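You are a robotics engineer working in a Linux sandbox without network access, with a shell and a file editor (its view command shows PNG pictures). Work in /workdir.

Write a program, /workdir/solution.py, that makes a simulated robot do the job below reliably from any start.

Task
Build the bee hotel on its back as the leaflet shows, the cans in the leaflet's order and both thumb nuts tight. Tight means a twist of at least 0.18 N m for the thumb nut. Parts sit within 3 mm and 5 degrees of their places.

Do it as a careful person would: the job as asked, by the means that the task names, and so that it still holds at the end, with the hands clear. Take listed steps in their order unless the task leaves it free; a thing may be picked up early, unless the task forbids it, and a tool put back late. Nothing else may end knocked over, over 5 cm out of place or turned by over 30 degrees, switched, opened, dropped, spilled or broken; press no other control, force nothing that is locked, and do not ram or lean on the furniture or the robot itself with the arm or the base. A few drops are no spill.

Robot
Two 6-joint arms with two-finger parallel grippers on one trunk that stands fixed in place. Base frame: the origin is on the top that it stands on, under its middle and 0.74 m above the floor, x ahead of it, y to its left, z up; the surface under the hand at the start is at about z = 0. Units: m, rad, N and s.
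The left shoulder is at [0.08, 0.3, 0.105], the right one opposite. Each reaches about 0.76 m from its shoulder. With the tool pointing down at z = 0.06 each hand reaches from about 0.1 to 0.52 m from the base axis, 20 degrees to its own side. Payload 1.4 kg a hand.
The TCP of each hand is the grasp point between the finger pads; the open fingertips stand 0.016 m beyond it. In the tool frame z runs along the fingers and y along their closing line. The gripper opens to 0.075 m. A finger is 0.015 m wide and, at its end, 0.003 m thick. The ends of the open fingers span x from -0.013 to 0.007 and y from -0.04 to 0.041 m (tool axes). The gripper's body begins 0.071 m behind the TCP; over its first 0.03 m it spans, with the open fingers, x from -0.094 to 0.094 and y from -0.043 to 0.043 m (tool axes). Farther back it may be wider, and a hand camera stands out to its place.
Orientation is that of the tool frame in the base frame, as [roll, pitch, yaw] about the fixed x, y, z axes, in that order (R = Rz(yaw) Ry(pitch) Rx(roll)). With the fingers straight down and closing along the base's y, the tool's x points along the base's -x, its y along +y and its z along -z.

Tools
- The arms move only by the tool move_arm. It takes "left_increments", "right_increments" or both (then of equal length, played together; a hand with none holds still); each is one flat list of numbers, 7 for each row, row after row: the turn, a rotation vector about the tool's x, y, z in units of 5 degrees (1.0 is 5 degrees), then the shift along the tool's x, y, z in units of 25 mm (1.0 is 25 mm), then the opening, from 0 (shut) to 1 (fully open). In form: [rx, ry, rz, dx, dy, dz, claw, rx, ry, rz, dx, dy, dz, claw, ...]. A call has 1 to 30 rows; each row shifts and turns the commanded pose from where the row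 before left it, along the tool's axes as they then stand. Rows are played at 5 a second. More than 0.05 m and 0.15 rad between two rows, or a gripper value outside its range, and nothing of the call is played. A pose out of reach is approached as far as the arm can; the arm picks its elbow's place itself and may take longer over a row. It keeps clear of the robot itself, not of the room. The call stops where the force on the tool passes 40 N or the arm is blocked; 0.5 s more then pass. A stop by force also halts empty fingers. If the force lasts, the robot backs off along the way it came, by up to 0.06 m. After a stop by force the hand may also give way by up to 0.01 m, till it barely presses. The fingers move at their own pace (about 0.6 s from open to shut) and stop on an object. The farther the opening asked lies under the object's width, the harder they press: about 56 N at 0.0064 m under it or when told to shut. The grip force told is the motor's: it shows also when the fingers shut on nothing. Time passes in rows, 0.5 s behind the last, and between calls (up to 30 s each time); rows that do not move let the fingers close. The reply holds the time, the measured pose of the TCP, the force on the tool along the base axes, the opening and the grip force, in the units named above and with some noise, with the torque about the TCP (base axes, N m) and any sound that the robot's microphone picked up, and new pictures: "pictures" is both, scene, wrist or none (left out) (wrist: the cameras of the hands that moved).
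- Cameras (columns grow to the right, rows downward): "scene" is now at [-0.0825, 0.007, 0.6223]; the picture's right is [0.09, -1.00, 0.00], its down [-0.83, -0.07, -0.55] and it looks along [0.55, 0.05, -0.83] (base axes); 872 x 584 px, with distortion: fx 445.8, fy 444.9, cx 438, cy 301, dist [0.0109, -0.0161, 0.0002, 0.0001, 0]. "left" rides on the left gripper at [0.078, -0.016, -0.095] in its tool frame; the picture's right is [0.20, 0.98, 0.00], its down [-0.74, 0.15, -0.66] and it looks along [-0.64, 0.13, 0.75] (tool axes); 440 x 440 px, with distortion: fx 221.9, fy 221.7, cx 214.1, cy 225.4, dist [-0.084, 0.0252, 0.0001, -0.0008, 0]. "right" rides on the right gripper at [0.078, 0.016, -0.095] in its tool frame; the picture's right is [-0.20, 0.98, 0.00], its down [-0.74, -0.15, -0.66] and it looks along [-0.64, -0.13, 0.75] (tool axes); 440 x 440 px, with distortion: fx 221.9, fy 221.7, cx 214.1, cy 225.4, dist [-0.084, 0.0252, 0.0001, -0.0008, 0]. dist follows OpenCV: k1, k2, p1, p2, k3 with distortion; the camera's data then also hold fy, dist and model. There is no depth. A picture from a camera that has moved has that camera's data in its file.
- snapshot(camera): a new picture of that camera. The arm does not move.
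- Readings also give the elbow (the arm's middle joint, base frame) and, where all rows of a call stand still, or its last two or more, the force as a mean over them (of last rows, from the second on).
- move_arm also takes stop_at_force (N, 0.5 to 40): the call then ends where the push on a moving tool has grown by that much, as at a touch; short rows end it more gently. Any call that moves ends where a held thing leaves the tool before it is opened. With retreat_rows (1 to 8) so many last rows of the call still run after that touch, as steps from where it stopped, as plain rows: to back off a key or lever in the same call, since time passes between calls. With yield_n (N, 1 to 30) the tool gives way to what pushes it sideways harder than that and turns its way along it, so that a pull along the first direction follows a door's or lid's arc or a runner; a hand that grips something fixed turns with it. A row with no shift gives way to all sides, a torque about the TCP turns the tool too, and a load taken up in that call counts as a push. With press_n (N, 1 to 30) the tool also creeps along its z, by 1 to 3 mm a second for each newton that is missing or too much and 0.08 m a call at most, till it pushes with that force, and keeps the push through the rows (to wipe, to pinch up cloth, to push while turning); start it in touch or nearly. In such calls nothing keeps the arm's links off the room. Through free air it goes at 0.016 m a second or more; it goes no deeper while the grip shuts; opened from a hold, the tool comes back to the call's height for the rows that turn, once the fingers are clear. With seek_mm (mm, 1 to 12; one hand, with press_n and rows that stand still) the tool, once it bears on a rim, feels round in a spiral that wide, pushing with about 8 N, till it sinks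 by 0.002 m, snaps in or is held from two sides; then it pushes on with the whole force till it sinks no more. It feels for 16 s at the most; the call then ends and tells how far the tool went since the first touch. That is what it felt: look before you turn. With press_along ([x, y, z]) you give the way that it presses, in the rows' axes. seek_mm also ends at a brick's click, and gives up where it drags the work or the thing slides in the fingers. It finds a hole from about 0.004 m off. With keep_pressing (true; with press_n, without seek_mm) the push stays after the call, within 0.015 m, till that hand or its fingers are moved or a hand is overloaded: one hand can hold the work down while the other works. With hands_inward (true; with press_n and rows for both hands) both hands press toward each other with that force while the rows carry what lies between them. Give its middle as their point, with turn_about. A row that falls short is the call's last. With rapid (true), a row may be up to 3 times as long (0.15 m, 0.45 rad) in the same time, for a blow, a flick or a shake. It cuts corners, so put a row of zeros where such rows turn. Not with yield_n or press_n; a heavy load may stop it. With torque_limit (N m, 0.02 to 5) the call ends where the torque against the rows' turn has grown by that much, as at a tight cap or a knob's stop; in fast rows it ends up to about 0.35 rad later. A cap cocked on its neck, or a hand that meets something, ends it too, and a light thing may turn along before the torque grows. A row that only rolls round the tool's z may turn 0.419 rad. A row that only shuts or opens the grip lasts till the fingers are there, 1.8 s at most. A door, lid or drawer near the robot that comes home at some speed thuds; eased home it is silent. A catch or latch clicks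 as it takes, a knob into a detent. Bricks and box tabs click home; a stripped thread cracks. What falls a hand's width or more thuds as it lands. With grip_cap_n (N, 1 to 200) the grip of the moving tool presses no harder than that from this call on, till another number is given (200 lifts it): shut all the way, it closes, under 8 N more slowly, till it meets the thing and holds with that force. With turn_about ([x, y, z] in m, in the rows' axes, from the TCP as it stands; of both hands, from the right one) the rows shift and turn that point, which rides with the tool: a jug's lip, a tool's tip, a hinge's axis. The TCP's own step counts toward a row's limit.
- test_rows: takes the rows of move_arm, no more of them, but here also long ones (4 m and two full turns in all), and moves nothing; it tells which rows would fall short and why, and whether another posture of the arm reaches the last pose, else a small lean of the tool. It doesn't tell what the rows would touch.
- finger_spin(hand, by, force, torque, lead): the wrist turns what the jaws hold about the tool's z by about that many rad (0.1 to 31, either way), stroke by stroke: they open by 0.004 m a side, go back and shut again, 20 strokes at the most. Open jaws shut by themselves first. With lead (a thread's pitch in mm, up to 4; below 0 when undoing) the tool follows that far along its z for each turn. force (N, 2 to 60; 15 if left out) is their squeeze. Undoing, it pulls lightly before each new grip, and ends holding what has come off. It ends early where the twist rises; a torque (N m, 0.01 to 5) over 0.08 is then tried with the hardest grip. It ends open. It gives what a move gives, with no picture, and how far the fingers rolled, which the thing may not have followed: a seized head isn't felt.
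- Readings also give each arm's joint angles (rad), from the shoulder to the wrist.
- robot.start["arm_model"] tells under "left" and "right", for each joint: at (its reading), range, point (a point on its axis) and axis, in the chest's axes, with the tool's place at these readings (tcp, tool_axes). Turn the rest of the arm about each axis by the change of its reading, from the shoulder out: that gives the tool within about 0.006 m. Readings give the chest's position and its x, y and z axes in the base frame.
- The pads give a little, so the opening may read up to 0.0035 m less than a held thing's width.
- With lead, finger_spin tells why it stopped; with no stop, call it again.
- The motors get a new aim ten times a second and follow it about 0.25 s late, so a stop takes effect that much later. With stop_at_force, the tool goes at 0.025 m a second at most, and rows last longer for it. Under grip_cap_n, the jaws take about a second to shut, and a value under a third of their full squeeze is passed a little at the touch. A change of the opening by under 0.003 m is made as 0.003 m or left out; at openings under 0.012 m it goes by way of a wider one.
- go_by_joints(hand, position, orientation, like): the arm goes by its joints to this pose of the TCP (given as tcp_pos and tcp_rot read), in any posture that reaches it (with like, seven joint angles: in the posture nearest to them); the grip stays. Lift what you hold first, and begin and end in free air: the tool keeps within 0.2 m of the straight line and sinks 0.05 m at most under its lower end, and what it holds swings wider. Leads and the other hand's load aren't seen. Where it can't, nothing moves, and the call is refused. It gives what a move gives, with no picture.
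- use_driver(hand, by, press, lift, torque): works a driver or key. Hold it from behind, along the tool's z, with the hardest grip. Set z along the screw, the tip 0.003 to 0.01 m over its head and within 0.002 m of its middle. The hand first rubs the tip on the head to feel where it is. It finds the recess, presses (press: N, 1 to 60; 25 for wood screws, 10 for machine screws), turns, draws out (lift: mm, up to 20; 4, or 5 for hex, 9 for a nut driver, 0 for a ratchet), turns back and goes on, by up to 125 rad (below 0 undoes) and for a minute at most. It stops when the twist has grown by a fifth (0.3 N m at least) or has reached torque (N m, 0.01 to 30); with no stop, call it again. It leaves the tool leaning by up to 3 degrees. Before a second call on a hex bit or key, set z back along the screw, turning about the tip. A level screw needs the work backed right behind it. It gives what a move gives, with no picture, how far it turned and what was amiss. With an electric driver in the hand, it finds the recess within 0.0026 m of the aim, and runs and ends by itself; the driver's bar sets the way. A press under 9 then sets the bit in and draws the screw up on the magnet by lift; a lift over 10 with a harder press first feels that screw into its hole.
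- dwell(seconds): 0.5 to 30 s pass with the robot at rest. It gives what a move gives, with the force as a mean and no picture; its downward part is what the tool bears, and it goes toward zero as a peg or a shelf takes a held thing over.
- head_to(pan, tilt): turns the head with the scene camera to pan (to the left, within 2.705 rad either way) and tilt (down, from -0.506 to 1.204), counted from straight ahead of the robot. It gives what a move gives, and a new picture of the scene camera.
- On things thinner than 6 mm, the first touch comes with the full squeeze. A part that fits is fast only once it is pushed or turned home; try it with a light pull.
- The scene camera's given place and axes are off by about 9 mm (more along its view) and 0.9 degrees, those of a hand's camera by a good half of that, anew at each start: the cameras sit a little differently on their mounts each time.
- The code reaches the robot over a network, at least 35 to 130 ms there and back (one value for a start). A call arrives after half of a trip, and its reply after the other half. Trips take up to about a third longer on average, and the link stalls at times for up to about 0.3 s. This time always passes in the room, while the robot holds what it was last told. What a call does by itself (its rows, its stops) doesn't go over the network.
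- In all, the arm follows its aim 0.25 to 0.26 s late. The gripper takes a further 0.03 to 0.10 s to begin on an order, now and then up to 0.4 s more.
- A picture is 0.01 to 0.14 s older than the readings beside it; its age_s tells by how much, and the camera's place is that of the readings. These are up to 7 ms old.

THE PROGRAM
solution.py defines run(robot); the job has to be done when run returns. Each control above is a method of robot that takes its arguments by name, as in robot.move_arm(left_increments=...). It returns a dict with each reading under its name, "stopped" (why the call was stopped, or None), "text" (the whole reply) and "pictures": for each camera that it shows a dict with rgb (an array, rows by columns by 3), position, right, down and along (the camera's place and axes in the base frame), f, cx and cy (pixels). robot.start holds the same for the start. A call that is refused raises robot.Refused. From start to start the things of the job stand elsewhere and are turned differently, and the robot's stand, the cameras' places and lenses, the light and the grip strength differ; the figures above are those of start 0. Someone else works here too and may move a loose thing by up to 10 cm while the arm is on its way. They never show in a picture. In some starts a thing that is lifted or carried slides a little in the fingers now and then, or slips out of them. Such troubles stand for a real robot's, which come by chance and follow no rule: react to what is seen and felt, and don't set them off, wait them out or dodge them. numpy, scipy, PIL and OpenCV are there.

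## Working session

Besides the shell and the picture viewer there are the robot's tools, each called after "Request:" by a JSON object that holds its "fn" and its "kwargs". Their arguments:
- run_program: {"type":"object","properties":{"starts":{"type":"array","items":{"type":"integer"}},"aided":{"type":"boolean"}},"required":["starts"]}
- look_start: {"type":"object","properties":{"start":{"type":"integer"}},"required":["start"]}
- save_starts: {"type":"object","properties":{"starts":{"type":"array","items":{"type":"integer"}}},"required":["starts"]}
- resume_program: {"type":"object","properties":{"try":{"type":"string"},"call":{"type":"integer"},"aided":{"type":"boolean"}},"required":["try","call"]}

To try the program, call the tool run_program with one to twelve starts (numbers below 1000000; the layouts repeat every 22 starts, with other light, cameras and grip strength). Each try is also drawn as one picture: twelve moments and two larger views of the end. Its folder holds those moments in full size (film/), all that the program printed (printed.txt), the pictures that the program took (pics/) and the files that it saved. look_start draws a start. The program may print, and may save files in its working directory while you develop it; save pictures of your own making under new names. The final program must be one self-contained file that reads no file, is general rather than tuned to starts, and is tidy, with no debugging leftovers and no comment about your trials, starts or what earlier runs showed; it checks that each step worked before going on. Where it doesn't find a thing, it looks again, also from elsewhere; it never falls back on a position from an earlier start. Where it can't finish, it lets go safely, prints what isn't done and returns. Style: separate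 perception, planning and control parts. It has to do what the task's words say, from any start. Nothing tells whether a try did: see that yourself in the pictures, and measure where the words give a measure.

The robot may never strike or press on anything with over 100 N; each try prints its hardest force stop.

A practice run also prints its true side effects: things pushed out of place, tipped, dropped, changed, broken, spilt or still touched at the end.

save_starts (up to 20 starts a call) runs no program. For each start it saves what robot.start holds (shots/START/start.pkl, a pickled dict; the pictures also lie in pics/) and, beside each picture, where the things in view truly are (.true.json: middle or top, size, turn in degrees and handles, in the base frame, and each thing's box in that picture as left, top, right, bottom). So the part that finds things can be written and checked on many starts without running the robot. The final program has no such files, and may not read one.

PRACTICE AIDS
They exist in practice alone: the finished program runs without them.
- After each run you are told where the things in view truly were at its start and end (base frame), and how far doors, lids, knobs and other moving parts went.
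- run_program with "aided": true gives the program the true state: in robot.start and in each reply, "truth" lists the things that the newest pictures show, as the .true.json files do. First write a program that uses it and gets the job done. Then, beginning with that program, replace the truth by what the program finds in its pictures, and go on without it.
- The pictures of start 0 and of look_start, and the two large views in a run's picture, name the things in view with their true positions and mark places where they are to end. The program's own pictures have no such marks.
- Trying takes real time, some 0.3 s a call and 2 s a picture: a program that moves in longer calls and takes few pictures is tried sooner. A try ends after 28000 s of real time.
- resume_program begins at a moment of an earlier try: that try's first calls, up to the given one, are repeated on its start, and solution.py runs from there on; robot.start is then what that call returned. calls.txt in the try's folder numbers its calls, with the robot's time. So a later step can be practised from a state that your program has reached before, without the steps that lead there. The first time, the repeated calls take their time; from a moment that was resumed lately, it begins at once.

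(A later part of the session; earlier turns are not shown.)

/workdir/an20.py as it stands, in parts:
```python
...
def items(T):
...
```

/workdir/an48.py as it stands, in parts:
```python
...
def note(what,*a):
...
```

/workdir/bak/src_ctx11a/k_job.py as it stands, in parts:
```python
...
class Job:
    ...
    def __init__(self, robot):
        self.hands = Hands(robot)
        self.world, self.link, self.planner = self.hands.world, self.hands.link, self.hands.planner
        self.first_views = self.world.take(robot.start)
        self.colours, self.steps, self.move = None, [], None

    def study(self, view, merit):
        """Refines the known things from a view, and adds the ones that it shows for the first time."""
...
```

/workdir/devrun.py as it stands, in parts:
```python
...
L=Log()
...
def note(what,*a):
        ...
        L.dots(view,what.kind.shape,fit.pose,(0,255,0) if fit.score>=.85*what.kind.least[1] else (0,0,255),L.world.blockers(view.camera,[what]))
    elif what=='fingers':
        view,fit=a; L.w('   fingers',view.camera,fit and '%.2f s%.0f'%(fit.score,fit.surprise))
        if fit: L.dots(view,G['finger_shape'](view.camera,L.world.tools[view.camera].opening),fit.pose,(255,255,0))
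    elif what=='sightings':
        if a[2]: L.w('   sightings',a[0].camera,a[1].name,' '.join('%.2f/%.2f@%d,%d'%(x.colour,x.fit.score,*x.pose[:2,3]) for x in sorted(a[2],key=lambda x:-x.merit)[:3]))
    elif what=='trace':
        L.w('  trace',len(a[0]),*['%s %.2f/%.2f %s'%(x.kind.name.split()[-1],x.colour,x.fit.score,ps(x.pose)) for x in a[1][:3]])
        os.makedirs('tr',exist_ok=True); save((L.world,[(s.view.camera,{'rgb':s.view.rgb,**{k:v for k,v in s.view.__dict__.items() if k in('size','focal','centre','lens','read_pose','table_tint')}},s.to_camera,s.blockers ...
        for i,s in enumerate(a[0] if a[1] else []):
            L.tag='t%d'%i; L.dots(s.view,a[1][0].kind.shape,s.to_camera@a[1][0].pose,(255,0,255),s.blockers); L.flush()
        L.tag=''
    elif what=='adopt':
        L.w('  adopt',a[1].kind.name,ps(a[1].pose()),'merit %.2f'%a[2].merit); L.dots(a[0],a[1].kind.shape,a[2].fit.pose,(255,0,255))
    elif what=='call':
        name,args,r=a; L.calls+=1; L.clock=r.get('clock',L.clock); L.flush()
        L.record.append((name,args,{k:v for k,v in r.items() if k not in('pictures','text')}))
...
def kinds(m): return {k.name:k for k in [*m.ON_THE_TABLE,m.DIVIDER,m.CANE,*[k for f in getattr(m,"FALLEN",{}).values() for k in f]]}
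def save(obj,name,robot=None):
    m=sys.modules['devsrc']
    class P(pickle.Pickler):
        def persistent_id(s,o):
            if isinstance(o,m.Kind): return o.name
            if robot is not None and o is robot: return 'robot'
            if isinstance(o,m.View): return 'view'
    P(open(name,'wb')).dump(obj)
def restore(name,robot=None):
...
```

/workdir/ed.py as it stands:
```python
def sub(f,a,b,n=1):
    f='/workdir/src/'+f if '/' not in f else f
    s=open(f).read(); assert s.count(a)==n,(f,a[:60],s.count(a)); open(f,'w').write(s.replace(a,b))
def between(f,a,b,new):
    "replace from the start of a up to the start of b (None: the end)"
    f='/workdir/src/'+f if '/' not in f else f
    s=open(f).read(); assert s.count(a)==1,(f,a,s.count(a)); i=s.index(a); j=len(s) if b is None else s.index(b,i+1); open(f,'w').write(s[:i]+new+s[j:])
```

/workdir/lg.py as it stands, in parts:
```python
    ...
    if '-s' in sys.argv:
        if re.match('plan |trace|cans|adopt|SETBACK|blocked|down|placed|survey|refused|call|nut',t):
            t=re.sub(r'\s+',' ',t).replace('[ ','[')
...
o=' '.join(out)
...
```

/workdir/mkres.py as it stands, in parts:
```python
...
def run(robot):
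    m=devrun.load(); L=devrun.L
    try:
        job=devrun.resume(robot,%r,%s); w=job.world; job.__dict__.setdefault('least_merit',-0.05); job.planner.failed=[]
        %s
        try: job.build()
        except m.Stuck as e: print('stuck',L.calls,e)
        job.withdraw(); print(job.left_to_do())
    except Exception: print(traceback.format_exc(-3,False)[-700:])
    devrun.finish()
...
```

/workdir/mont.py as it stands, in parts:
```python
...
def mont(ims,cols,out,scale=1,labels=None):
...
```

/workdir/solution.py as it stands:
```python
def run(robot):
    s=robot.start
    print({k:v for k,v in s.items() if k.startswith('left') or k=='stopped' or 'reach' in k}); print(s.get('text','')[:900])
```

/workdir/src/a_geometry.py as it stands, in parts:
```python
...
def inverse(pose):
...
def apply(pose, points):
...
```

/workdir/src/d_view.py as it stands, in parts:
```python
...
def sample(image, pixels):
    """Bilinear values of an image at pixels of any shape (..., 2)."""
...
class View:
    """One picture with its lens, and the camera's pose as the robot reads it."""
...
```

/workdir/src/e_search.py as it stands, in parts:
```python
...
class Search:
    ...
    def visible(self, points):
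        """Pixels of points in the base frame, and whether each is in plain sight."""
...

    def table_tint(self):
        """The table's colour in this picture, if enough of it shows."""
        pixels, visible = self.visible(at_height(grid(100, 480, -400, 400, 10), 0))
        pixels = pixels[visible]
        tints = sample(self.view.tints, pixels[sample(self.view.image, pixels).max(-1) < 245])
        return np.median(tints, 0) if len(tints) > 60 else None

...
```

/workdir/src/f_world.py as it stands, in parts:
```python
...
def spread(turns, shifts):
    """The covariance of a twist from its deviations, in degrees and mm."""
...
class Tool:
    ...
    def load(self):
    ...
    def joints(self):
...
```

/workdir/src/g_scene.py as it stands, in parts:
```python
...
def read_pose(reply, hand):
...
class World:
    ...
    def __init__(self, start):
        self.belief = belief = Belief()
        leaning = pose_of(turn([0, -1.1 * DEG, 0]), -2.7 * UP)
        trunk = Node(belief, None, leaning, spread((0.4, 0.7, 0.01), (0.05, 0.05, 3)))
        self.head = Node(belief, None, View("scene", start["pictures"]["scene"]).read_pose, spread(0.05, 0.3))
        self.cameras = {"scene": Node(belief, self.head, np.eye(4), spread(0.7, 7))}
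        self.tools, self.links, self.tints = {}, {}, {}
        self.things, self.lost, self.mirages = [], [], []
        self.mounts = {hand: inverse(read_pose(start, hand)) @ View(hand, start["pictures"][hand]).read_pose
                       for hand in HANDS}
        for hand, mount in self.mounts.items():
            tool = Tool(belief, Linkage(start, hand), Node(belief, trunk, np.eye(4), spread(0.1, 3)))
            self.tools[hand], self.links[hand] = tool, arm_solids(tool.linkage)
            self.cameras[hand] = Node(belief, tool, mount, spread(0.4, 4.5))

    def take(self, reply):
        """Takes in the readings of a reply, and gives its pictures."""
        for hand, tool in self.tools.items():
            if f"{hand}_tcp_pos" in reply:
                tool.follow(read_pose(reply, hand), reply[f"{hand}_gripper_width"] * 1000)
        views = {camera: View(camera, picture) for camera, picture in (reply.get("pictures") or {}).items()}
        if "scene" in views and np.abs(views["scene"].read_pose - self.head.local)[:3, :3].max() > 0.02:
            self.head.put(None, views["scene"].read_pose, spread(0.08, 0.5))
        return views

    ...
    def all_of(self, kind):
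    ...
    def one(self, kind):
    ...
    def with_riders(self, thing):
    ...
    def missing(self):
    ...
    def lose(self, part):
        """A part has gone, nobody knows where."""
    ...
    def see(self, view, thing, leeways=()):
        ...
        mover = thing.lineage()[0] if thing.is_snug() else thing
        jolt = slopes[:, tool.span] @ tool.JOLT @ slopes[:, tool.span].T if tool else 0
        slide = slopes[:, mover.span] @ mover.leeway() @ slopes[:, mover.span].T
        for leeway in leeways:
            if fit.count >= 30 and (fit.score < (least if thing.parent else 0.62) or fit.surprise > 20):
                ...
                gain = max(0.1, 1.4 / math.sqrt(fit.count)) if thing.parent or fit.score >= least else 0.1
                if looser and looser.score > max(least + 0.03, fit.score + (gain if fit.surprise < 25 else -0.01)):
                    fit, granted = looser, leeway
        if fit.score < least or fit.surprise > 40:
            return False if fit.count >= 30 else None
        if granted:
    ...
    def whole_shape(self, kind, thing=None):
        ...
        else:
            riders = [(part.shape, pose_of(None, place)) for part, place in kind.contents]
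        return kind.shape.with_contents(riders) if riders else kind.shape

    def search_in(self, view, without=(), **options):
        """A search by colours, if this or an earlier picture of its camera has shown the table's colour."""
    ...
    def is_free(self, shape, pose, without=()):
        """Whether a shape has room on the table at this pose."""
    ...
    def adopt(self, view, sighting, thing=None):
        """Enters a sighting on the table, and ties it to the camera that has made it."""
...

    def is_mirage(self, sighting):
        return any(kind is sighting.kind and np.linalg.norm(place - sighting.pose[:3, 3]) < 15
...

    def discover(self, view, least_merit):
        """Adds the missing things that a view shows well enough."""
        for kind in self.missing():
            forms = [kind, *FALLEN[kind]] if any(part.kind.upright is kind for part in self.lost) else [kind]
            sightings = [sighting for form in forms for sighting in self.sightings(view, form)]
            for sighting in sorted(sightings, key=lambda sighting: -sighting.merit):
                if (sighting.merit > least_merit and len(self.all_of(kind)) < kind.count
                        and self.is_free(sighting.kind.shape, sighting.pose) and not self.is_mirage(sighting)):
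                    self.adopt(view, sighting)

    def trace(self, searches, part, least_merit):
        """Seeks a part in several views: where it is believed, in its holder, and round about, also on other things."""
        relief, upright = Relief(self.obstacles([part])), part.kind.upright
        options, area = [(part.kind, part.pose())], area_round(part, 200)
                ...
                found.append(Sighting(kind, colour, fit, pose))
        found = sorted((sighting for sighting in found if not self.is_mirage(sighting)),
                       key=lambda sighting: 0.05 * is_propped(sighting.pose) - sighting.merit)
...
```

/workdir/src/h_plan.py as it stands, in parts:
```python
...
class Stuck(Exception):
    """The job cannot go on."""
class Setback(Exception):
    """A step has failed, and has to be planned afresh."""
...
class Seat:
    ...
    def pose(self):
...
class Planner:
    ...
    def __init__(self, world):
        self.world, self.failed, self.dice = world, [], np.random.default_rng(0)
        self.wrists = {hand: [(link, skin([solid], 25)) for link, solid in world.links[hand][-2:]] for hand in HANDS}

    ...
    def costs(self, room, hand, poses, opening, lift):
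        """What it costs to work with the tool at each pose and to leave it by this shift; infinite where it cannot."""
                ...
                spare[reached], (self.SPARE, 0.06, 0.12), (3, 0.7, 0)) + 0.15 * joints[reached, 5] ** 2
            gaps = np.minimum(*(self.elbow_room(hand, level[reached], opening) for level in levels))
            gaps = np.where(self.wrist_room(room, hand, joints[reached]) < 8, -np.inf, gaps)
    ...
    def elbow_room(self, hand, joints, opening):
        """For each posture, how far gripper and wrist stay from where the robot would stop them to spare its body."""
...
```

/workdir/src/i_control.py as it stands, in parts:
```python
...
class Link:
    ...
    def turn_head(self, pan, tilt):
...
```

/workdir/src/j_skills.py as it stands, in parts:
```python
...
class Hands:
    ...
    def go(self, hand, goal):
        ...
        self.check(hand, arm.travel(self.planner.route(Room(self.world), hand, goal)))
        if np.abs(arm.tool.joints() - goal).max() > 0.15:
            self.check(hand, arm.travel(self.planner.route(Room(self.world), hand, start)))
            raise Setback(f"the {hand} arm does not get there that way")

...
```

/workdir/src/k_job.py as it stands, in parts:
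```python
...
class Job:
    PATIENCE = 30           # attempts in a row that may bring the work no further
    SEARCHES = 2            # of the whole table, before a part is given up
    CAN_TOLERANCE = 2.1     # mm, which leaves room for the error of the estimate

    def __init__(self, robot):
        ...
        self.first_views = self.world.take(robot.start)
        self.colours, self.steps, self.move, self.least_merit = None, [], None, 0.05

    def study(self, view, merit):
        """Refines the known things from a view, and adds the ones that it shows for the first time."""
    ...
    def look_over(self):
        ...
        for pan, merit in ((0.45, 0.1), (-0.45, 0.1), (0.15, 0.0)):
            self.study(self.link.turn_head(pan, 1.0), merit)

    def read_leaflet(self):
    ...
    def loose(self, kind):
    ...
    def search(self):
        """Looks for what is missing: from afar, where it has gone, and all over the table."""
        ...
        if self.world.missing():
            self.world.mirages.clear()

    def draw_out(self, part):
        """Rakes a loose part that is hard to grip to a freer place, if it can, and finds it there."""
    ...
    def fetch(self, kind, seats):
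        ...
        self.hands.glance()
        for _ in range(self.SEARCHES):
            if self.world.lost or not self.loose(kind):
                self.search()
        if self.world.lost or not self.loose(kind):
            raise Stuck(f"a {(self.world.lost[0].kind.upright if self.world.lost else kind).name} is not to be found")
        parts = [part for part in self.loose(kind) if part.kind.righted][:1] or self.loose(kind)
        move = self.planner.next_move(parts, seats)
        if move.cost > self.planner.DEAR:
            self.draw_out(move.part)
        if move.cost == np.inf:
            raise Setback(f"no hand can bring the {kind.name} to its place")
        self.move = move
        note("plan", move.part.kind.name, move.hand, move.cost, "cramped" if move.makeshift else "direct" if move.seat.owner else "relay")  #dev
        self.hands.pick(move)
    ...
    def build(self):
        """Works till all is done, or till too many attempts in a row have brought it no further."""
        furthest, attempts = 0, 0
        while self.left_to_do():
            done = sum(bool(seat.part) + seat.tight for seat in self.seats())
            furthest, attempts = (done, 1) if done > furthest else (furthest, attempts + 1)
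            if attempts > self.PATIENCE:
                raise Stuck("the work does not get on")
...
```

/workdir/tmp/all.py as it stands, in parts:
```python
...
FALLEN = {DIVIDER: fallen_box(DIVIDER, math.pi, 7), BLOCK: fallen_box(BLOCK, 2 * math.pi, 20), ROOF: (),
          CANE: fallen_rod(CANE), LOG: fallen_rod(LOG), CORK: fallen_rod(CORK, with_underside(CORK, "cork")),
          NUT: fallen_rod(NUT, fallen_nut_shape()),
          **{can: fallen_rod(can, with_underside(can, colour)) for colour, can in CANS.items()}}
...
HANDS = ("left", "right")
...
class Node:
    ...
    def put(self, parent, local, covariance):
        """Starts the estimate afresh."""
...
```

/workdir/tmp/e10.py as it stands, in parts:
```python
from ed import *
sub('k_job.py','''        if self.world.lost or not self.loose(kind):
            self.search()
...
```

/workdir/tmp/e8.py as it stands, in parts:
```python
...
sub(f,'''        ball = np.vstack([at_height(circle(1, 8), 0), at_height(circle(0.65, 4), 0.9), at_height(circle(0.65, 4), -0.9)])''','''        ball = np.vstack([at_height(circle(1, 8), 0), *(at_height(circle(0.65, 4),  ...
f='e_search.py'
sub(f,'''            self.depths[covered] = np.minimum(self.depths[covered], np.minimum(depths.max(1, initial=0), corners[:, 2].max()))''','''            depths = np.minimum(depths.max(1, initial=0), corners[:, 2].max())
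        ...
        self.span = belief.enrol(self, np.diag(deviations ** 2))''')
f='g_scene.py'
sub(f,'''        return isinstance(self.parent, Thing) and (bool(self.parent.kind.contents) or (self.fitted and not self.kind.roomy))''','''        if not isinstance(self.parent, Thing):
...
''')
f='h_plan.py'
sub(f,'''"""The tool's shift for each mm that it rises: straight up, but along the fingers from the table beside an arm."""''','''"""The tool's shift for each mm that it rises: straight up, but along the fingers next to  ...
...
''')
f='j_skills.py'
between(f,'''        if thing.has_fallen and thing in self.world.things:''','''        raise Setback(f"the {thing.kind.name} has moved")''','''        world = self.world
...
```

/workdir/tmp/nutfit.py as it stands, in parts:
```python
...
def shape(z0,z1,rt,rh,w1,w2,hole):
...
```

```bash
cd /workdir && ls runs/053_start101/cp | sort -n | tr '\n' ' '; sed -n 1,230p src/d_view.py
```

```text
61.pkl 98.pkl 127.pkl 158.pkl 187.pkl 214.pkl 244.pkl 271.pkl 302.pkl 330.pkl 358.pkl 383.pkl 415.pkl 446.pkl 487.pkl 516.pkl 542.pkl 551.pkl 639.pkl 676.pkl 705.pkl 731.pkl 943.pkl 

# ======================================================================================
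# Perception: pictures
# ======================================================================================

# A paint's logarithmic green, red over green and blue over green, less the table's; then their deviations.
PAINTS = {
    "table": ((0.0, 0.0, 0.0), (0.45, 0.035, 0.05)),
    "cedar": ((-0.67, 0.24, -0.11), (0.4, 0.05, 0.07)),
    "pine": ((-0.27, 0.12, -0.14), (0.3, 0.045, 0.06)),
    "hole": ((-1.3, 0.12, -0.4), (0.45, 0.25, 0.4)),
    "bamboo": ((-0.38, 0.04, -0.41), (0.35, 0.04, 0.1)),
    "grey": ((-0.62, -0.045, 0.135), (0.35, 0.045, 0.06)),
    "red": ((-1.15, 0.88, 0.0), (0.4, 0.22, 0.12)),
    "yellow": ((-0.15, 0.1, -1.05), (0.4, 0.08, 0.3)),
    "blue": ((-0.75, -0.4, 0.67), (0.4, 0.15, 0.18)),
    "reeds": ((-0.8, 0.08, -0.02), (0.4, 0.07, 0.09)),
    "cork": ((-0.35, 0.15, -0.12), (0.35, 0.045, 0.055)),
    "bark": ((-1.08, 0.065, 0.045), (0.3, 0.05, 0.07)),
    "green": ((-0.5, -0.62, -0.22), (0.4, 0.16, 0.1)),
    "brass": ((-0.4, 0.16, -0.77), (0.45, 0.07, 0.2)),
    "paper": ((0.2, -0.14, 0.24), (0.3, 0.05, 0.07)),
    "print": ((-0.5, 0.08, 0.0), (0.45, 0.15, 0.17)),
}


def sample(image, pixels):
    """Bilinear values of an image at pixels of any shape (..., 2)."""
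    flat = np.asarray(pixels, np.float32).reshape(-1, 2)
    padded = np.zeros((-(-len(flat) // 512) * 512 or 512, 2), np.float32)
    padded[:len(flat)] = flat
    values = cv2.remap(image, padded.reshape(-1, 512, 2), None, cv2.INTER_LINEAR, borderMode=cv2.BORDER_REPLICATE)
    return values.reshape((-1,) + image.shape[2:])[:len(flat)].reshape(np.shape(pixels)[:-1] + image.shape[2:])


class View:
    """One picture with its lens, and the camera's pose as the robot reads it."""

    def __init__(self, camera, picture):
        self.camera = camera
        self.rgb = np.asarray(picture["rgb"])[..., :3]
        self.image = self.rgb.astype(np.float32)
        self.size = np.array(self.rgb.shape[1::-1])
        self.focal = np.array([picture["f"], picture.get("fy", picture["f"])], float)
        self.centre = np.array([picture["cx"], picture["cy"]], float)
        self.lens = np.array(picture.get("dist", np.zeros(5)), float)
        axes = np.array([picture["right"], picture["down"], picture["along"]]).T
        self.read_pose = pose_of(Rotation.from_matrix(axes).as_matrix(), np.array(picture["position"]) * 1000)
        self.gradients, self.likenesses = {}, {}
        self.table_tint = None

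    def project(self, points):
        """Pixels of points that are given in the camera's axes."""
        depth = np.maximum(points[..., 2], 1.0)
        x, y = np.clip(points[..., 0] / depth, -2, 2), np.clip(points[..., 1] / depth, -2, 2)
        k1, k2, p1, p2, k3 = self.lens
        r2 = x * x + y * y
        gain = 1 + r2 * (k1 + r2 * (k2 + r2 * k3))
        return np.stack([x * gain + 2 * p1 * x * y + p2 * (r2 + 2 * x * x),
                         y * gain + 2 * p2 * x * y + p1 * (r2 + 2 * y * y)], -1) * self.focal + self.centre

    def rays(self, pixels):
        pixels = np.asarray(pixels, float)
        rays = np.concatenate([(pixels - self.centre) / self.focal, np.ones(pixels.shape[:-1] + (1,))], -1)
        for _ in range(8):
            rays[..., :2] += (pixels - self.project(rays)) / self.focal
        return rays

    def shows(self, points, pixels=None, border=3):
        pixels = self.project(points) if pixels is None else pixels
        ahead = points[..., 2] > np.maximum(10, 0.55 * np.linalg.norm(points[..., :2], axis=-1))
        return ahead & (pixels > border).all(-1) & (pixels < self.size - 1 - border).all(-1)

    def coarse_rays(self):
        """The rays of every other column and row."""
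        return self.rays(grid(0, self.size[0] - 1, 0, self.size[1] - 1, 2))

    def tints(self):
        return np.log(cv2.GaussianBlur(self.image, (0, 0), 0.7) + 6) @ np.float32([[0, 1, 0], [1, -1, -1], [0, 0, 1]])

    def likeness(self, paint):
        """For each pixel, from 0 to 1, how surely it shows this paint and not the table."""
        def kernel(name):
            mean, deviation = np.float32(PAINTS[name])
            return 1 / (1 + (((self.tints - self.table_tint - mean) / deviation) ** 2).sum(-1) / 6) ** 4

        if paint not in self.likenesses:
            own = kernel(paint)
            self.likenesses[paint] = own if paint == "table" else own / (own + self.likeness("table") + 0.04)
        return self.likenesses[paint]

    def gradient(self, blur):
        """The colour gradients along columns and rows, relative to the local brightness."""
        if blur not in self.gradients:
            smooth = cv2.GaussianBlur(self.image, (0, 0), blur)
            level = cv2.GaussianBlur(self.image.mean(2), (0, 0), 5)[..., None] + 25
            self.gradients[blur] = [cv2.Sobel(smooth, -1, dx, 1 - dx, ksize=3, scale=(blur + 0.5) / 8) / level
                                    for dx in (1, 0)]
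        return self.gradients[blur]

    def contrast(self, pixels, normals, dark, blur):
        """How strong an edge across each normal is; with dark set, only one that darkens that way."""
        along_u, along_v = (sample(image, pixels) for image in self.gradient(blur))
        across = along_u * normals[..., :1] + along_v * normals[..., 1:]
        mean = across.mean(-1, keepdims=True)
        strength = np.sqrt(mean[..., 0] ** 2 + 6 * ((across - mean) ** 2).mean(-1))
        return np.where(dark * mean[..., 0] > 0, 0, strength)


@dataclass
class Fit:
    pose: np.ndarray            # of the thing, in the camera's axes
    information: np.ndarray     # what the picture tells about that pose's twist
    pull: np.ndarray            # how the picture draws on that twist, against the expectation
    score: float                # the share of the model's edges that the picture shows
    surprise: float             # the squared distance from the expected pose, in deviations
    count: int


class Outline:
    """The visible edge points of one thing in one view, for finding that thing's pose."""

    def __init__(self, view, shape, pose, blockers):
        """pose is the thing in the camera's axes; blockers are (solid, its pose there, margin)."""
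        self.view = view
        points, tangents, weights, dark, strokes = shape.edges(inverse(pose)[:3, 3])
        keep = view.shows(apply(pose, points))
        own = [(solid, pose, -0.25) for solid in shape.solids]
        keep[keep] = in_sight(apply(pose, points[keep]), own + blockers)
        self.points, self.tangents, self.weights, self.dark, self.strokes = (
            values[keep] for values in (points, tangents, weights, dark, strokes))

    def project(self, pose):
        """Pixels and normals of the points, and how a twist of the thing moves each along its normal."""
        nudges = np.vstack([np.zeros(3), 0.01 * np.eye(3)])
        pixels, *nudged = self.view.project(apply(pose, self.points + nudges[:, None]))
        slopes = (np.stack(nudged, -1) - pixels[..., None]) / 0.01
        along = unit(np.einsum("nij,nj->ni", slopes, self.tangents))
        normals = np.c_[along[:, 1], -along[:, 0]]
        pull = np.einsum("ni,nij->nj", normals, slopes)
        return pixels, normals, np.c_[np.cross(self.points, pull), pull]

    def match(self, pose, reach):
        """Each point's distance to the nearest good edge, the trust in that edge, and the slopes."""
        pixels, normals, slopes = self.project(pose)
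        steps = np.arange(-math.ceil(2 * reach + 1), math.ceil(2 * reach + 1) + 0.1, 0.5)
        along = np.c_[-normals[:, 1], normals[:, 0]]
        spots = pixels[:, None] + steps[:, None] * normals[:, None]
        strength = sum(self.view.contrast(spots + side * along[:, None], normals[:, None], self.dark[:, None], 0.6)
                       for side in (-1, 0, 1)) / 3
        before, here, after = strength[:, :-2], strength[:, 1:-1], strength[:, 2:]
        peaks = (here >= before) & (here > after)
        merit = peaks * here / (here + 0.06) * np.exp(-0.5 * (steps[1:-1] / reach) ** 2)
        rows, best = np.arange(len(pixels)), merit.argmax(1)
        before, here, after = before[rows, best], here[rows, best], after[rows, best]
        offsets = steps[1:-1][best] + 0.25 * (before - after) / np.minimum(before - 2 * here + after, -1e-9)
        trust = peaks[rows, best] * here ** 2 / (here ** 2 + 0.03 ** 2)
        return np.clip(offsets, steps[0], steps[-1]), trust, slopes

    def blur_of(self, pose, prior):
        """By how many pixels the edges may lie off."""
        slopes = self.project(pose)[2]
        return math.sqrt(np.percentile(((slopes @ prior) * slopes).sum(1), 80))

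    def fit(self, start, expected, prior, reach):
        """Draws the model from start onto the picture's edges, beginning so many pixels off."""
        pose, stiffness = start, np.linalg.inv(prior)
        for reach in [wide for wide in (6, 4, 3, 2, 1.5) if wide <= reach] + [1.2, 1.0]:
            offsets, trust, slopes = self.match(pose, reach)
            pull, step = stiffness @ twist_between(pose, expected), np.zeros(6)
            for _ in range(3):
                weights = 4 * trust * self.weights / (1 + ((offsets - slopes @ step) / (0.45 * reach)) ** 2) ** 2
                information = slopes.T @ (weights[:, None] * slopes)
                step = np.linalg.solve(information + stiffness, slopes.T @ (weights * offsets) + pull)
            pose = twisted(pose, step)
        hits = trust * np.exp(-0.5 * ((offsets - slopes @ step) / 0.6) ** 2)
        twist = twist_between(expected, pose)
        return Fit(pose, information, stiffness @ twist, np.average(hits, weights=self.weights),
                   twist @ stiffness @ twist, len(hits))

    def likely_poses(self, pose, prior, count):
        """The poses, among many drawn from the prior, at which most edges meet edges of the picture."""
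        step = max(1, len(self.points) // 70)
        points, dark, normals = self.points[::step], self.dark[::step], self.project(pose)[1][::step]
        draws, root = np.random.default_rng(0).normal(size=(900, 6)), np.linalg.cholesky(prior)
        width = self.blur_of(pose, prior)
        for blur in (2.5, 1.5, 1.5):
            twists = draws @ root.T
            turned = Rotation.from_rotvec(twists[:, :3]).as_matrix() @ points.T
            pixels = self.view.project(apply(pose, turned.transpose(0, 2, 1) + twists[:, None, 3:]))
            contrast = self.view.contrast(pixels, normals, dark, blur)
            order = np.argsort(0.002 * (draws ** 2).sum(1) - (contrast / (contrast + 0.06)).mean(1))
            best = []
            for index in order[:200]:
                if len(best) < 8 and all(np.abs(pixels[index] - pixels[other]).mean() > blur for other in best):
                    best.append(index)
            jitter = np.random.default_rng(1).normal(size=(60, 1, 6)) * min(1.0, 1.2 * blur / width)
            draws = np.vstack([draws[best], (draws[best] + jitter).reshape(-1, 6)])
        return [twisted(pose, twists[index]) for index in best[:count]]


def in_sight(points, blockers):
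    """Which points, in a camera's axes, no blocker hides; blockers are (solid, its pose there, margin)."""
    clear, rays = np.ones(len(points), bool), unit(points)
    for solid, pose, margin in blockers:
        centre = pose[:3, :3] @ solid.centre + pose[:3, 3]
        near = clear & (centre @ centre - np.maximum(rays @ centre, 0) ** 2 < (solid.radius + 2 * abs(margin)) ** 2)
        if near.any():
            back = inverse(pose)
            clear[near] = ~solid.hides(back[:3, 3], apply(back, points[near]), margin)
    return clear


def best_fit(view, shape, expected, prior, blockers, least=12):
    """Fits a shape that is expected at a pose in the camera's axes; None if too little of it shows."""
    outline = Outline(view, shape, expected, blockers)
    if len(outline.points) < least:
        return None
    blur = outline.blur_of(expected, prior)
    fit = outline.fit(expected, expected, prior, max(1.5, 2 * blur))
    if blur > 2:
        fits = [outline.fit(start, expected, prior, 3) for start in outline.likely_poses(expected, prior, 3)]
        fit = max([fit, *fits], key=lambda fit: fit.score - 0.003 * fit.surprise)
    if blur > 1:
        outline = Outline(view, shape, fit.pose, blockers)
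        fit = outline.fit(fit.pose, expected, prior, 1.5) if len(outline.points) >= least else None
    return fit
```

```bash
cd /workdir && cat > an52.py <<'EOF'
import cv2,numpy as np,json
from mont import mont
def tints(f):
    im=cv2.imread(f)[:,:,::-1].astype(np.float32)
    return np.log(cv2.GaussianBlur(im,(0,0),1.0)+6)@np.float32([[0,1,0],[1,-1,-1],[0,0,1]])
ims=[]
for run,a,b in (('052_start100',9,56),('052_start100',5,52),('052_start101',9,498),('052_start101',7,649)):
    fa,fb=('runs/%s/pics/%03d_scene.png'%(run,x) for x in (a,b))
    ja,jb=(json.load(open(f[:-3]+'json')) for f in (fa,fb)); print(np.subtract(ja['along'],jb['along']))
    d=tints(fb)-tints(fa); med=np.median(d,(0,1)); d-=med; print(med,np.percentile(np.abs(d),[50,90],axis=(0,1)))
    m=np.linalg.norm(d*(1,3,2),axis=-1)
    ims.append(cv2.cvtColor(np.clip(m/0.4*255,0,255).astype(np.uint8),cv2.COLOR_GRAY2BGR))
mont(ims,2,'tmp/m.png',0.85)
EOF
python3 an52.py
```

```text
[ 0.0002 -0.0017  0.    ]
[ 2.1231174e-04 -3.9577484e-05 -6.1988831e-05] [[0.00945532 0.00333118 0.0040431 ]
 [0.07601316 0.01390281 0.0189379 ]]
[-2.e-04  2.e-04 -1.e-04]
[ 2.8276443e-04 -2.9563904e-05 -6.9141388e-05] [[0.00505066 0.00245285 0.00310373]
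 [0.02914047 0.00848961 0.01128626]]
[ 0.e+00 -1.e-03 -1.e-04]
[ 2.5644302e-03 -2.6082993e-04  3.6716461e-05] [[0.0100131  0.00389087 0.00444984]
 [0.11256971 0.0179251  0.02086749]]
[-6.e-04 -9.e-04 -1.e-04]
[ 3.4403801e-03 -7.9441071e-04  2.3961067e-05] [[0.01130533 0.00421953 0.00464547]
 [0.14441581 0.0244813  0.02539685]]
```

View /workdir/tmp/m.png

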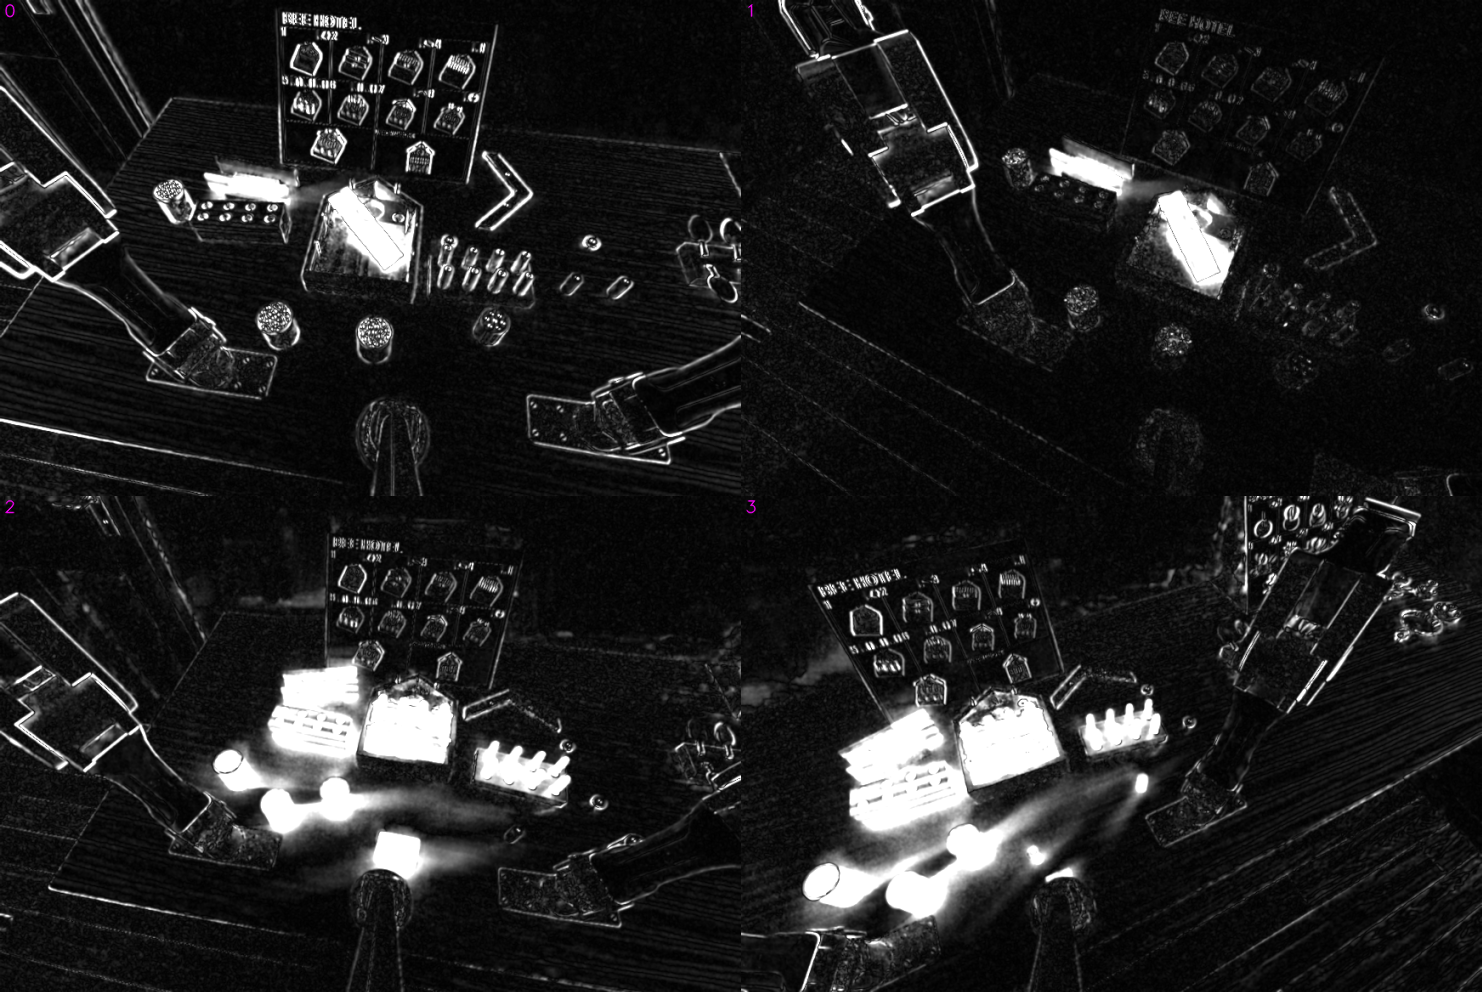

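```bash
cd /workdir && cat > tmp/e11.py <<'EOF'
from ed import *
sub('d_view.py','''        self.table_tint = None
''','''        self.table_tint, self.earlier = None, None
''')
sub('d_view.py','''    def project(self, points):
        """Pixels of points that are given in the camera's axes."""''','''    def shares_pose(self, pose):
        return np.abs(self.read_pose - pose)[:3, :3].max() < 0.02

    def project(self, points):
        """Pixels of points that are given in the camera's axes."""''')
sub('e_search.py','''    def table_tint(self):''','''    def changes(self, points):
        """For the points in sight, how much their colours differ from those in an earlier picture, if there is one."""
        (pixels, visible), earlier = self.visible(points), self.view.earlier
        if not earlier:
            return np.zeros(0)
        before = earlier.project(apply(inverse(earlier.read_pose) @ self.view.read_pose @ self.to_camera, points))
        differences = sample(self.view.tints, pixels) - sample(earlier.tints, before)
        return np.linalg.norm(differences[visible] * (1, 3, 2), axis=1)

    def table_tint(self):''')
sub('g_scene.py','''        self.things, self.lost, self.mirages = [], [], []
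''','''        self.things, self.lost, self.mirages = [], [], []
        self.overviews, self.origins = [], []       # the head's first clear pictures, and where the things stood then
''')
sub('g_scene.py','''        if "scene" in views and np.abs(views["scene"].read_pose - self.head.local)[:3, :3].max() > 0.02:
            self.head.put(None, views["scene"].read_pose, spread(0.08, 0.5))
''','''        if scene := views.get("scene"):
            scene.earlier = next((first for first in self.overviews if scene.shares_pose(first.read_pose)), None)
            if not scene.shares_pose(self.head.local):
                self.head.put(None, scene.read_pose, spread(0.08, 0.5))
''')
sub('g_scene.py','''                                      for part, place in kind.contents]
        return thing
''','''                                      for part, place in kind.contents]
            self.origins += [(new.kind, new.pose()[:3, 3]) for new in self.with_riders(thing)]
        return thing
''')
between('g_scene.py','    def is_mirage(','    def discover(','''    def is_mirage(self, sighting, searches):
        """Whether a lost part has been sought there in vain, or the place looks as it did before the part was lost."""
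        def is_among(places, reach):
            return any(kind is sighting.kind and np.linalg.norm(place - sighting.pose[:3, 3]) < reach
                       for kind, place in places)

        spots = apply(sighting.pose, sighting.kind.shape.spots)
        changes = np.concatenate([search.changes(spots) for search in searches])
        unchanged = len(changes) > 0.3 * len(spots) and np.percentile(changes, 70) < 0.12
        note("change", sighting.kind.name, sighting.pose, sighting.merit, len(changes) / len(spots), float(np.percentile(changes, 70))) if len(changes) and sighting.merit > -0.15 else None  #dev
        return is_among(self.mirages, 15) or (unchanged and not is_among(self.origins, 30))

''')
between('g_scene.py','    def discover(','    def trace(','''    def discover(self, view, least_merit):
        """Adds the missing things that a view shows well enough."""
        for kind in self.missing():
            lost = any(part.kind.upright is kind for part in self.lost)
            forms = [kind, *FALLEN[kind]] if lost else [kind]
            sightings = [sighting for form in forms for sighting in self.sightings(view, form)]
            for sighting in sorted(sightings, key=lambda sighting: -sighting.merit):
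                if (sighting.merit > least_merit and len(self.all_of(kind)) < kind.count
                        and self.is_free(sighting.kind.shape, sighting.pose)
                        and not (lost and self.is_mirage(sighting, [self.search_in(view)]))):
                    self.adopt(view, sighting)

''')
sub('g_scene.py','if not self.is_mirage(sighting)),','if not self.is_mirage(sighting, searches)),')
sub('g_scene.py','''                if looser and looser.score > max(least + 0.03, fit.score + (gain if fit.surprise < 25 else -0.01)):
                    fit, granted = looser, leeway
''','''                far = looser and not thing.parent and np.linalg.norm((looser.pose - expected)[:3, 3]) > 12
                needed = thing.kind.least[1] + 0.05 if far else least + 0.03
                if looser and looser.score > max(needed, fit.score + (gain if fit.surprise < 25 else -0.01)):
                    fit, granted = looser, leeway
''')
sub('k_job.py','''            self.study(self.link.turn_head(pan, 1.0), merit)
''','''            view = self.link.turn_head(pan, 1.0)
            self.world.overviews += [] if view.earlier else [view]
            self.study(view, merit)
''')
sub('k_job.py','''        parts = [part for part in self.loose(kind) if part.kind.righted][:1] or self.loose(kind)
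''','''        parts = [part for part in self.loose(kind) if part.has_fallen][:1] or self.loose(kind)
''')
sub('k_job.py','''        if move.cost == np.inf:
            raise Setback''','''        if move.cost == np.inf:
            if move.part.has_fallen:
                self.world.lose(move.part)      # it may not truly be there
            raise Setback''')
sub('j_skills.py','''        if np.abs(arm.tool.joints() - goal).max() > 0.15:
''','''        if np.abs(arm.tool.joints() - goal).max() > 0.15:
            self.planner.unreached[hand].append(goal)
''')
sub('h_plan.py','''        self.wrists = {''','''        self.unreached = {hand: [] for hand in HANDS}       # postures that an arm has failed to get into
        self.wrists = {''')
sub('h_plan.py','''            gaps = np.minimum(*(self.elbow_room(hand, level''','''            for posture in self.unreached[hand]:
                costs[reached] += 20 * np.exp(-((joints[reached] - posture) ** 2).sum(-1) / 0.3)
            gaps = np.minimum(*(self.elbow_room(hand, level''')
sub('/workdir/devrun.py',"            if isinstance(o,m.View): return 'view'\n","""            if isinstance(o,m.View) and not any(o is v for v in L.world.overviews): return 'view'
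        def reducer_override(s,o):
            if isinstance(o,m.View): return (m.View,(o.camera,as_picture(o)))
            return NotImplemented
""")
sub('/workdir/devrun.py',"def save(obj","""def as_picture(v): return dict(rgb=v.rgb,f=v.focal[0],fy=v.focal[1],cx=v.centre[0],cy=v.centre[1],dist=v.lens,right=v.read_pose[:3,0],down=v.read_pose[:3,1],along=v.read_pose[:3,2],position=v.read_pose[:3,3]/1000)
def from_file(m,f):
    import json; j=json.load(open(f[:-3]+'json')); j['rgb']=cv2.imread(f)[:,:,::-1].copy(); return m.View(f[:-4].split('_')[-1],j)
def transplant(m,job,robot,run):
    "puts an old checkpoint onto the state of another try"
    w=job.world; w.overviews=[from_file(m,'/workdir/runs/%s/pics/%03d_scene.png'%(run,i)) for i in (5,7,9)]
    w.origins=[(t.kind,t.pose()[:3,3]) for t in w.things]; job.planner.unreached={h:[] for h in m.HANDS}; w.take(robot.start)
    for h,a in job.hands.arms.items(): a.command=m.read_pose(robot.start,h); a.opening=robot.start[h+'_gripper_width']*1000
def save(obj""")
sub('/workdir/devrun.py',"'read_pose','table_tint')}}","'read_pose','table_tint','earlier')}}")
sub('/workdir/lg.py',"'plan |trace|","'plan |change|trace|")
EOF
PYTHONPATH=. python3 tmp/e11.py && grep -n "has_fallen" src/*.py && cat an48.py && head -c 700 runs/052_start100/pics/005_scene.json
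```

```text
src/g_scene.py:25:        self.kind, self.fitted, self.has_fallen, self.propped = kind, False, False, False
src/g_scene.py:188:        part.fitted, part.has_fallen = False, True
src/g_scene.py:265:        return not (tool and thing.has_fallen and not thing.parent and self.turn_round(view, thing))
src/h_plan.py:380:            kept = np.minimum(kept, room.around(poses @ part.local, thing_skin(part.kind, part.has_fallen)))
src/j_skills.py:91:        if thing.has_fallen and thing in world.things:
src/k_job.py:153:        parts = [part for part in self.loose(kind) if part.has_fallen][:1] or self.loose(kind)
src/k_job.py:158:            if move.part.has_fallen:
import sys,os,time,numpy as np,devrun
os.chdir('/workdir/tmp'); m=devrun.load(); 
def note(what,*a):
    if what=='trace': print('   ',len(a[0]),*['%s %.2f/%.2f %s'%(x.kind.name.split()[-1],x.colour,x.fit.score,devrun.ps(x.pose)) for x in a[1][:1]+[y for y in a[1] if y.kind is not a[1][0].kind][:1]])
m.note=note
def load(f):
    w,ss=devrun.restore(f); out=[]
    for cam,d,toc,bl in ss:
        v=m.View.__new__(m.View); v.__dict__.update(d); v.camera=cam; v.image=d['rgb'].astype(np.float32); v.gradients={}; v.likenesses={}
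        out.append(m.Search(v,m.inverse(toc),bl,2))
    return w,out
if __name__=='__main__':
  for c in sys.argv[2:]:
    w,ss=load(f'/workdir/runs/{sys.argv[1]}/tr/{c}.pkl'); part=(w.lost or [t for t in w.things if t.has_fallen and not t.fitted])[0]
    t=time.time(); print(c,part.kind.name,devrun.ps(part.pose())); w.trace(ss,part,-0.05); print('    %.1f s'%(time.time()-t))
{"position": [-0.0912, 0.0333, 0.6209], "right": [0.4355, -0.9002, 0.0], "down": [-0.758, -0.3667, -0.5393], "along": [0.4855, 0.2349, -0.8421], "f": 454.4, "cx": 438.0, "cy": 301.0, "fy": 453.5, "dist": [0.0109, -0.0161, 0.0002, 0.0001, 0], "model": "radial", "age_s": 0.029}
```

```bash
cd /workdir && cat > tmp/e12.py <<'EOF'
from ed import *
sub('k_job.py','''        for _ in range(self.SEARCHES):
            if self.world.lost or not self.loose(kind):
                self.search()
        if self.world.lost or not self.loose(kind):
            raise Stuck(''','''        if self.world.lost or not self.loose(kind):
            self.search()
        if self.world.lost or not self.loose(kind):
            raise Setback(''')
sub('k_job.py','''    SEARCHES = 2            # of the whole table, before a part is given up
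''','')
sub('k_job.py','''        self.colours, self.steps, self.move, self.least_merit = None, [], None, 0.05
''','''        self.colours, self.steps, self.move = None, [], None
        self.least_merit, self.attempts = 0.05, 0
''')
sub('k_job.py','''            self.world.mirages.clear()
''','''            self.world.mirages.clear()
            self.attempts += 5
''')
sub('k_job.py','''        furthest, attempts = 0, 0
''','''        furthest = 0
''')
sub('k_job.py','''            furthest, attempts = (done, 1) if done > furthest else (furthest, attempts + 1)
            if attempts > self.PATIENCE:''','''            furthest, self.attempts = (done, 1) if done > furthest else (furthest, self.attempts + 1)
            if self.attempts > self.PATIENCE:''')
sub('k_job.py','attempts in a row that may bring the work no further','attempts in a row that may bring the work no further; a vain search counts as six')
sub('/workdir/mkres.py',"job.planner.failed=[]","job.planner.failed=[]; job.attempts=0")
EOF
PYTHONPATH=. python3 tmp/e12.py && python3 mkres.py 053_start100 23 "devrun.transplant(m,job,robot,'052_start100'); p=min(w.all_of(m.DIVIDER),key=lambda t:t.pose()[0,3]); p.put(w.tools['left'],m.pose_of(None,(0,0,40)),m.spread(1,1)); w.lose(p); job.steps=job.steps[:2]+[(m.NUT,[])]"
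```

```text
(no output)
```

Request:
{"fn": "resume_program", "kwargs": {"try": "runs/052_start100", "call": 38}}

```text
start 100: the program ran to its end; ended at 111 s after 14 calls; force stops 0; side effects: none; picture: runs/055_start100/film.png
truly, at the start (base frame, m): bee hotel frame middle [0.349, 0.09, 0.039], turned -90.0 degrees; divider board middle [0.423, 0.355, 0.031], turned -95.0 degrees; divider board middle [0.474, 0.35, 0.031], turned -95.0 degrees; cane block middle [0.335, 0.336, 0.031], turned -84.0 degrees; bamboo cane middle [0.258, -0.059, 0.042], turned -87.0 degrees; bamboo cane middle [0.3, -0.057, 0.042], turned -87.0 degrees; bamboo cane middle [0.261, -0.103, 0.042], turned -87.0 degrees; bamboo cane middle [0.303, -0.101, 0.042], turned -87.0 degrees; bamboo cane middle [0.263, -0.147, 0.042], turned -87.0 degrees; bamboo cane middle [0.305, -0.145, 0.042], turned -87.0 degrees; bamboo cane middle [0.265, -0.191, 0.042], turned -87.0 degrees; bamboo cane middle [0.307, -0.189, 0.042], turned -87.0 degrees; nesting can middle [0.132, 0.046, 0.036], turned -75.0 degrees; nesting can middle [0.361, 0.482, 0.036], turned -21.0 degrees; nesting can middle [0.133, 0.203, 0.036], turned 13.0 degrees; drilled log middle [0.187, -0.14, 0.027], turned 22.0 degrees
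truly, at the end (base frame, m): bee hotel frame middle [0.349, 0.09, 0.039], turned -90.0 degrees; divider board middle [0.351, 0.096, 0.041], turned 48.0 degrees; divider board middle [0.474, 0.35, 0.031], turned -95.0 degrees; cane block middle [0.335, 0.336, 0.031], turned -84.0 degrees; bamboo cane middle [0.258, -0.059, 0.042], turned -87.0 degrees; bamboo cane middle [0.3, -0.057, 0.042], turned -87.0 degrees; bamboo cane middle [0.261, -0.103, 0.042], turned -87.0 degrees; bamboo cane middle [0.303, -0.101, 0.042], turned -87.0 degrees; bamboo cane middle [0.263, -0.147, 0.042], turned -87.0 degrees; bamboo cane middle [0.305, -0.145, 0.042], turned -87.0 degrees; bamboo cane middle [0.265, -0.191, 0.042], turned -87.0 degrees; bamboo cane middle [0.307, -0.189, 0.042], turned -87.0 degrees; nesting can middle [0.132, 0.046, 0.036], turned -75.0 degrees; nesting can middle [0.361, 0.482, 0.036], turned -21.0 degrees; nesting can middle [0.133, 0.203, 0.036], turned 13.0 degrees; drilled log middle [0.187, -0.14, 0.027], turned 22.0 degrees
Traceback (most recent call last):
  File "/workdir/runs/055_start100/all.py", line 2205, in call
    reply = getattr(self.robot, name)(**arguments)
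Refused: 1.0013333333333332 is not a number from 0 to 1

calls 36 clock 110.6 real 66 cpu 6
```

```bash
cd /workdir && python3 lg.py 055_start100 0 2000 -s | cut -c1-900; python3 mkres.py 053_start101 516 "devrun.transplant(m,job,robot,'052_start101'); job.PATIENCE=6; job.steps=job.steps[:7]+[(m.NUT,[])]"
```

```text
change divider on its side (155.3 702.7 -0.1 y-179.9 l0.0) 0.14 0.37 0.03 change divider on its side (71.6 702.8 -0.0 y179.8 l0.0) 0.14 0.43 0.03
```

Request:
{"fn": "resume_program", "kwargs": {"try": "runs/052_start101", "call": 602}}

```text
start 101: the program ran to its end; ended at 1017 s after 101 calls; force stops 0; side effects: none; picture: runs/056_start101/film.png
truly, at the start (base frame, m): bee hotel frame middle [0.381, -0.013, 0.039], turned -92.0 degrees; divider board middle [0.431, 0.205, 0.031], turned -76.0 degrees; divider board middle [0.481, 0.217, 0.031], turned -76.0 degrees; cane block middle [0.322, 0.198, 0.031], turned -93.0 degrees; bamboo cane middle [0.271, -0.178, 0.042], turned -97.0 degrees; bamboo cane middle [0.312, -0.184, 0.042], turned -97.0 degrees; bamboo cane middle [0.265, -0.222, 0.042], turned -97.0 degrees; bamboo cane middle [0.307, -0.227, 0.042], turned -97.0 degrees; bamboo cane middle [0.26, -0.266, 0.042], turned -97.0 degrees; bamboo cane middle [0.302, -0.271, 0.042], turned -97.0 degrees; bamboo cane middle [0.255, -0.31, 0.042], turned -97.0 degrees; bamboo cane middle [0.296, -0.315, 0.042], turned -97.0 degrees; nesting can middle [0.127, 0.208, 0.036], turned -143.0 degrees; nesting can middle [0.194, 0.324, 0.036], turned 142.0 degrees; nesting can middle [0.166, 0.11, 0.036], turned 18.0 degrees; drilled log middle [0.15, -0.424, 0.027], turned 88.0 degrees
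truly, at the end (base frame, m): bee hotel frame middle [0.381, -0.013, 0.039], turned -92.0 degrees; divider board middle [0.326, -0.011, 0.033], turned -92.0 degrees; cane block middle [0.359, -0.012, 0.041], turned -92.0 degrees; bamboo cane middle [0.342, -0.075, 0.068], turned -108.0 degrees; bamboo cane middle [0.373, 0.009, 0.068], turned -78.0 degrees; bamboo cane middle [0.347, 0.051, 0.068], turned -93.0 degrees; bamboo cane middle [0.345, -0.032, 0.068], turned -95.0 degrees; bamboo cane middle [0.345, 0.009, 0.068], turned -47.0 degrees; bamboo cane middle [0.374, 0.051, 0.068], turned -62.0 degrees; bamboo cane middle [0.371, -0.034, 0.068], turned -18.0 degrees; bamboo cane middle [0.37, -0.076, 0.068], turned -47.0 degrees; nesting can middle [0.298, 0.046, 0.046], turned 93.0 degrees; nesting can middle [0.295, -0.01, 0.046], turned 19.0 degrees; nesting can middle [0.292, -0.066, 0.046], turned -175.0 degrees; drilled log middle [0.15, -0.424, 0.027], turned 88.0 degrees; drilled cork middle [0.056, -0.01, 0.01], turned 176.0 degrees
Trying again: the cork has moved.
Trying again: a cork is not to be found.
stuck 616 the work does not get on
['1 x cork to place']
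calls 617 clock 1016.6 real 695 cpu 70
```

```bash
cd /workdir && sed -i "s/a.opening=robot.start\[h+'_gripper_width'\]\*1000/a.opening=min(75,robot.start[h+'_gripper_width']*1000)/" devrun.py && python3 lg.py 056_start101 0 2000 -s | cut -c1-1500; ls runs/056_start101/tr runs/056_start101/ov | tr '\n' ' ' | cut -c1-900; python3 mkres.py 053_start100 23 "devrun.transplant(m,job,robot,'052_start100'); p=min(w.all_of(m.DIVIDER),key=lambda t:t.pose()[0,3]); p.put(w.tools['left'],m.pose_of(None,(0,0,40)),m.spread(1,1)); w.lose(p); job.steps=job.steps[:2]+[(m.NUT,[])]"
```

```text
517 cork left 1.42 SETBACK the cork has moved trace 5 side 0.48/0.51 (56.9 -11.9 0.2 y-93.1 l0.2) side 0.45/0.29 (59.5 -11.9 -0.1 y70.9 l0.0) side 0.27/0.39 (265.2 24.8 50.2 y91.7 l17.6) change cork on its side (61.7 583.4 -0.0 y-0.4 l0.0) 0.17 0.92 0.03 SETBACK a cork is not to be found
runs/056_start101/ov: 517_scene.jpg 522_left.jpg 528_scene.jpg 530_scene.jpg 532_scene.jpg 534_scene.jpg 537_left.jpg 546_right.jpg 549_t0left.jpg 549_t1left.jpg 549_t2right.jpg 549_t3right.jpg 549_t4scene.jpg 551_left.jpg 552_scene.jpg 554_left.jpg 555_scene.jpg 557_left.jpg 558_scene.jpg 561_right.jpg 562_scene.jpg 564_right.jpg 565_scene.jpg 567_right.jpg 568_scene.jpg 571_left.jpg 572_scene.jpg 574_left.jpg 575_scene.jpg 577_left.jpg 578_scene.jpg 580_left.jpg 581_scene.jpg 584_right.jpg 585_scene.jpg 587_right.jpg 588_scene.jpg 590_right.jpg 591_scene.jpg 593_right.jpg 594_scene.jpg 598_left.jpg 599_scene.jpg 601_left.jpg 602_scene.jpg 604_left.jpg 605_scene.jpg 609_right.jpg 610_scene.jpg 612_right.jpg 613_scene.jpg 615_right.jpg 616_scene.jpg  runs/056_start101/tr: 549.pkl 
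```

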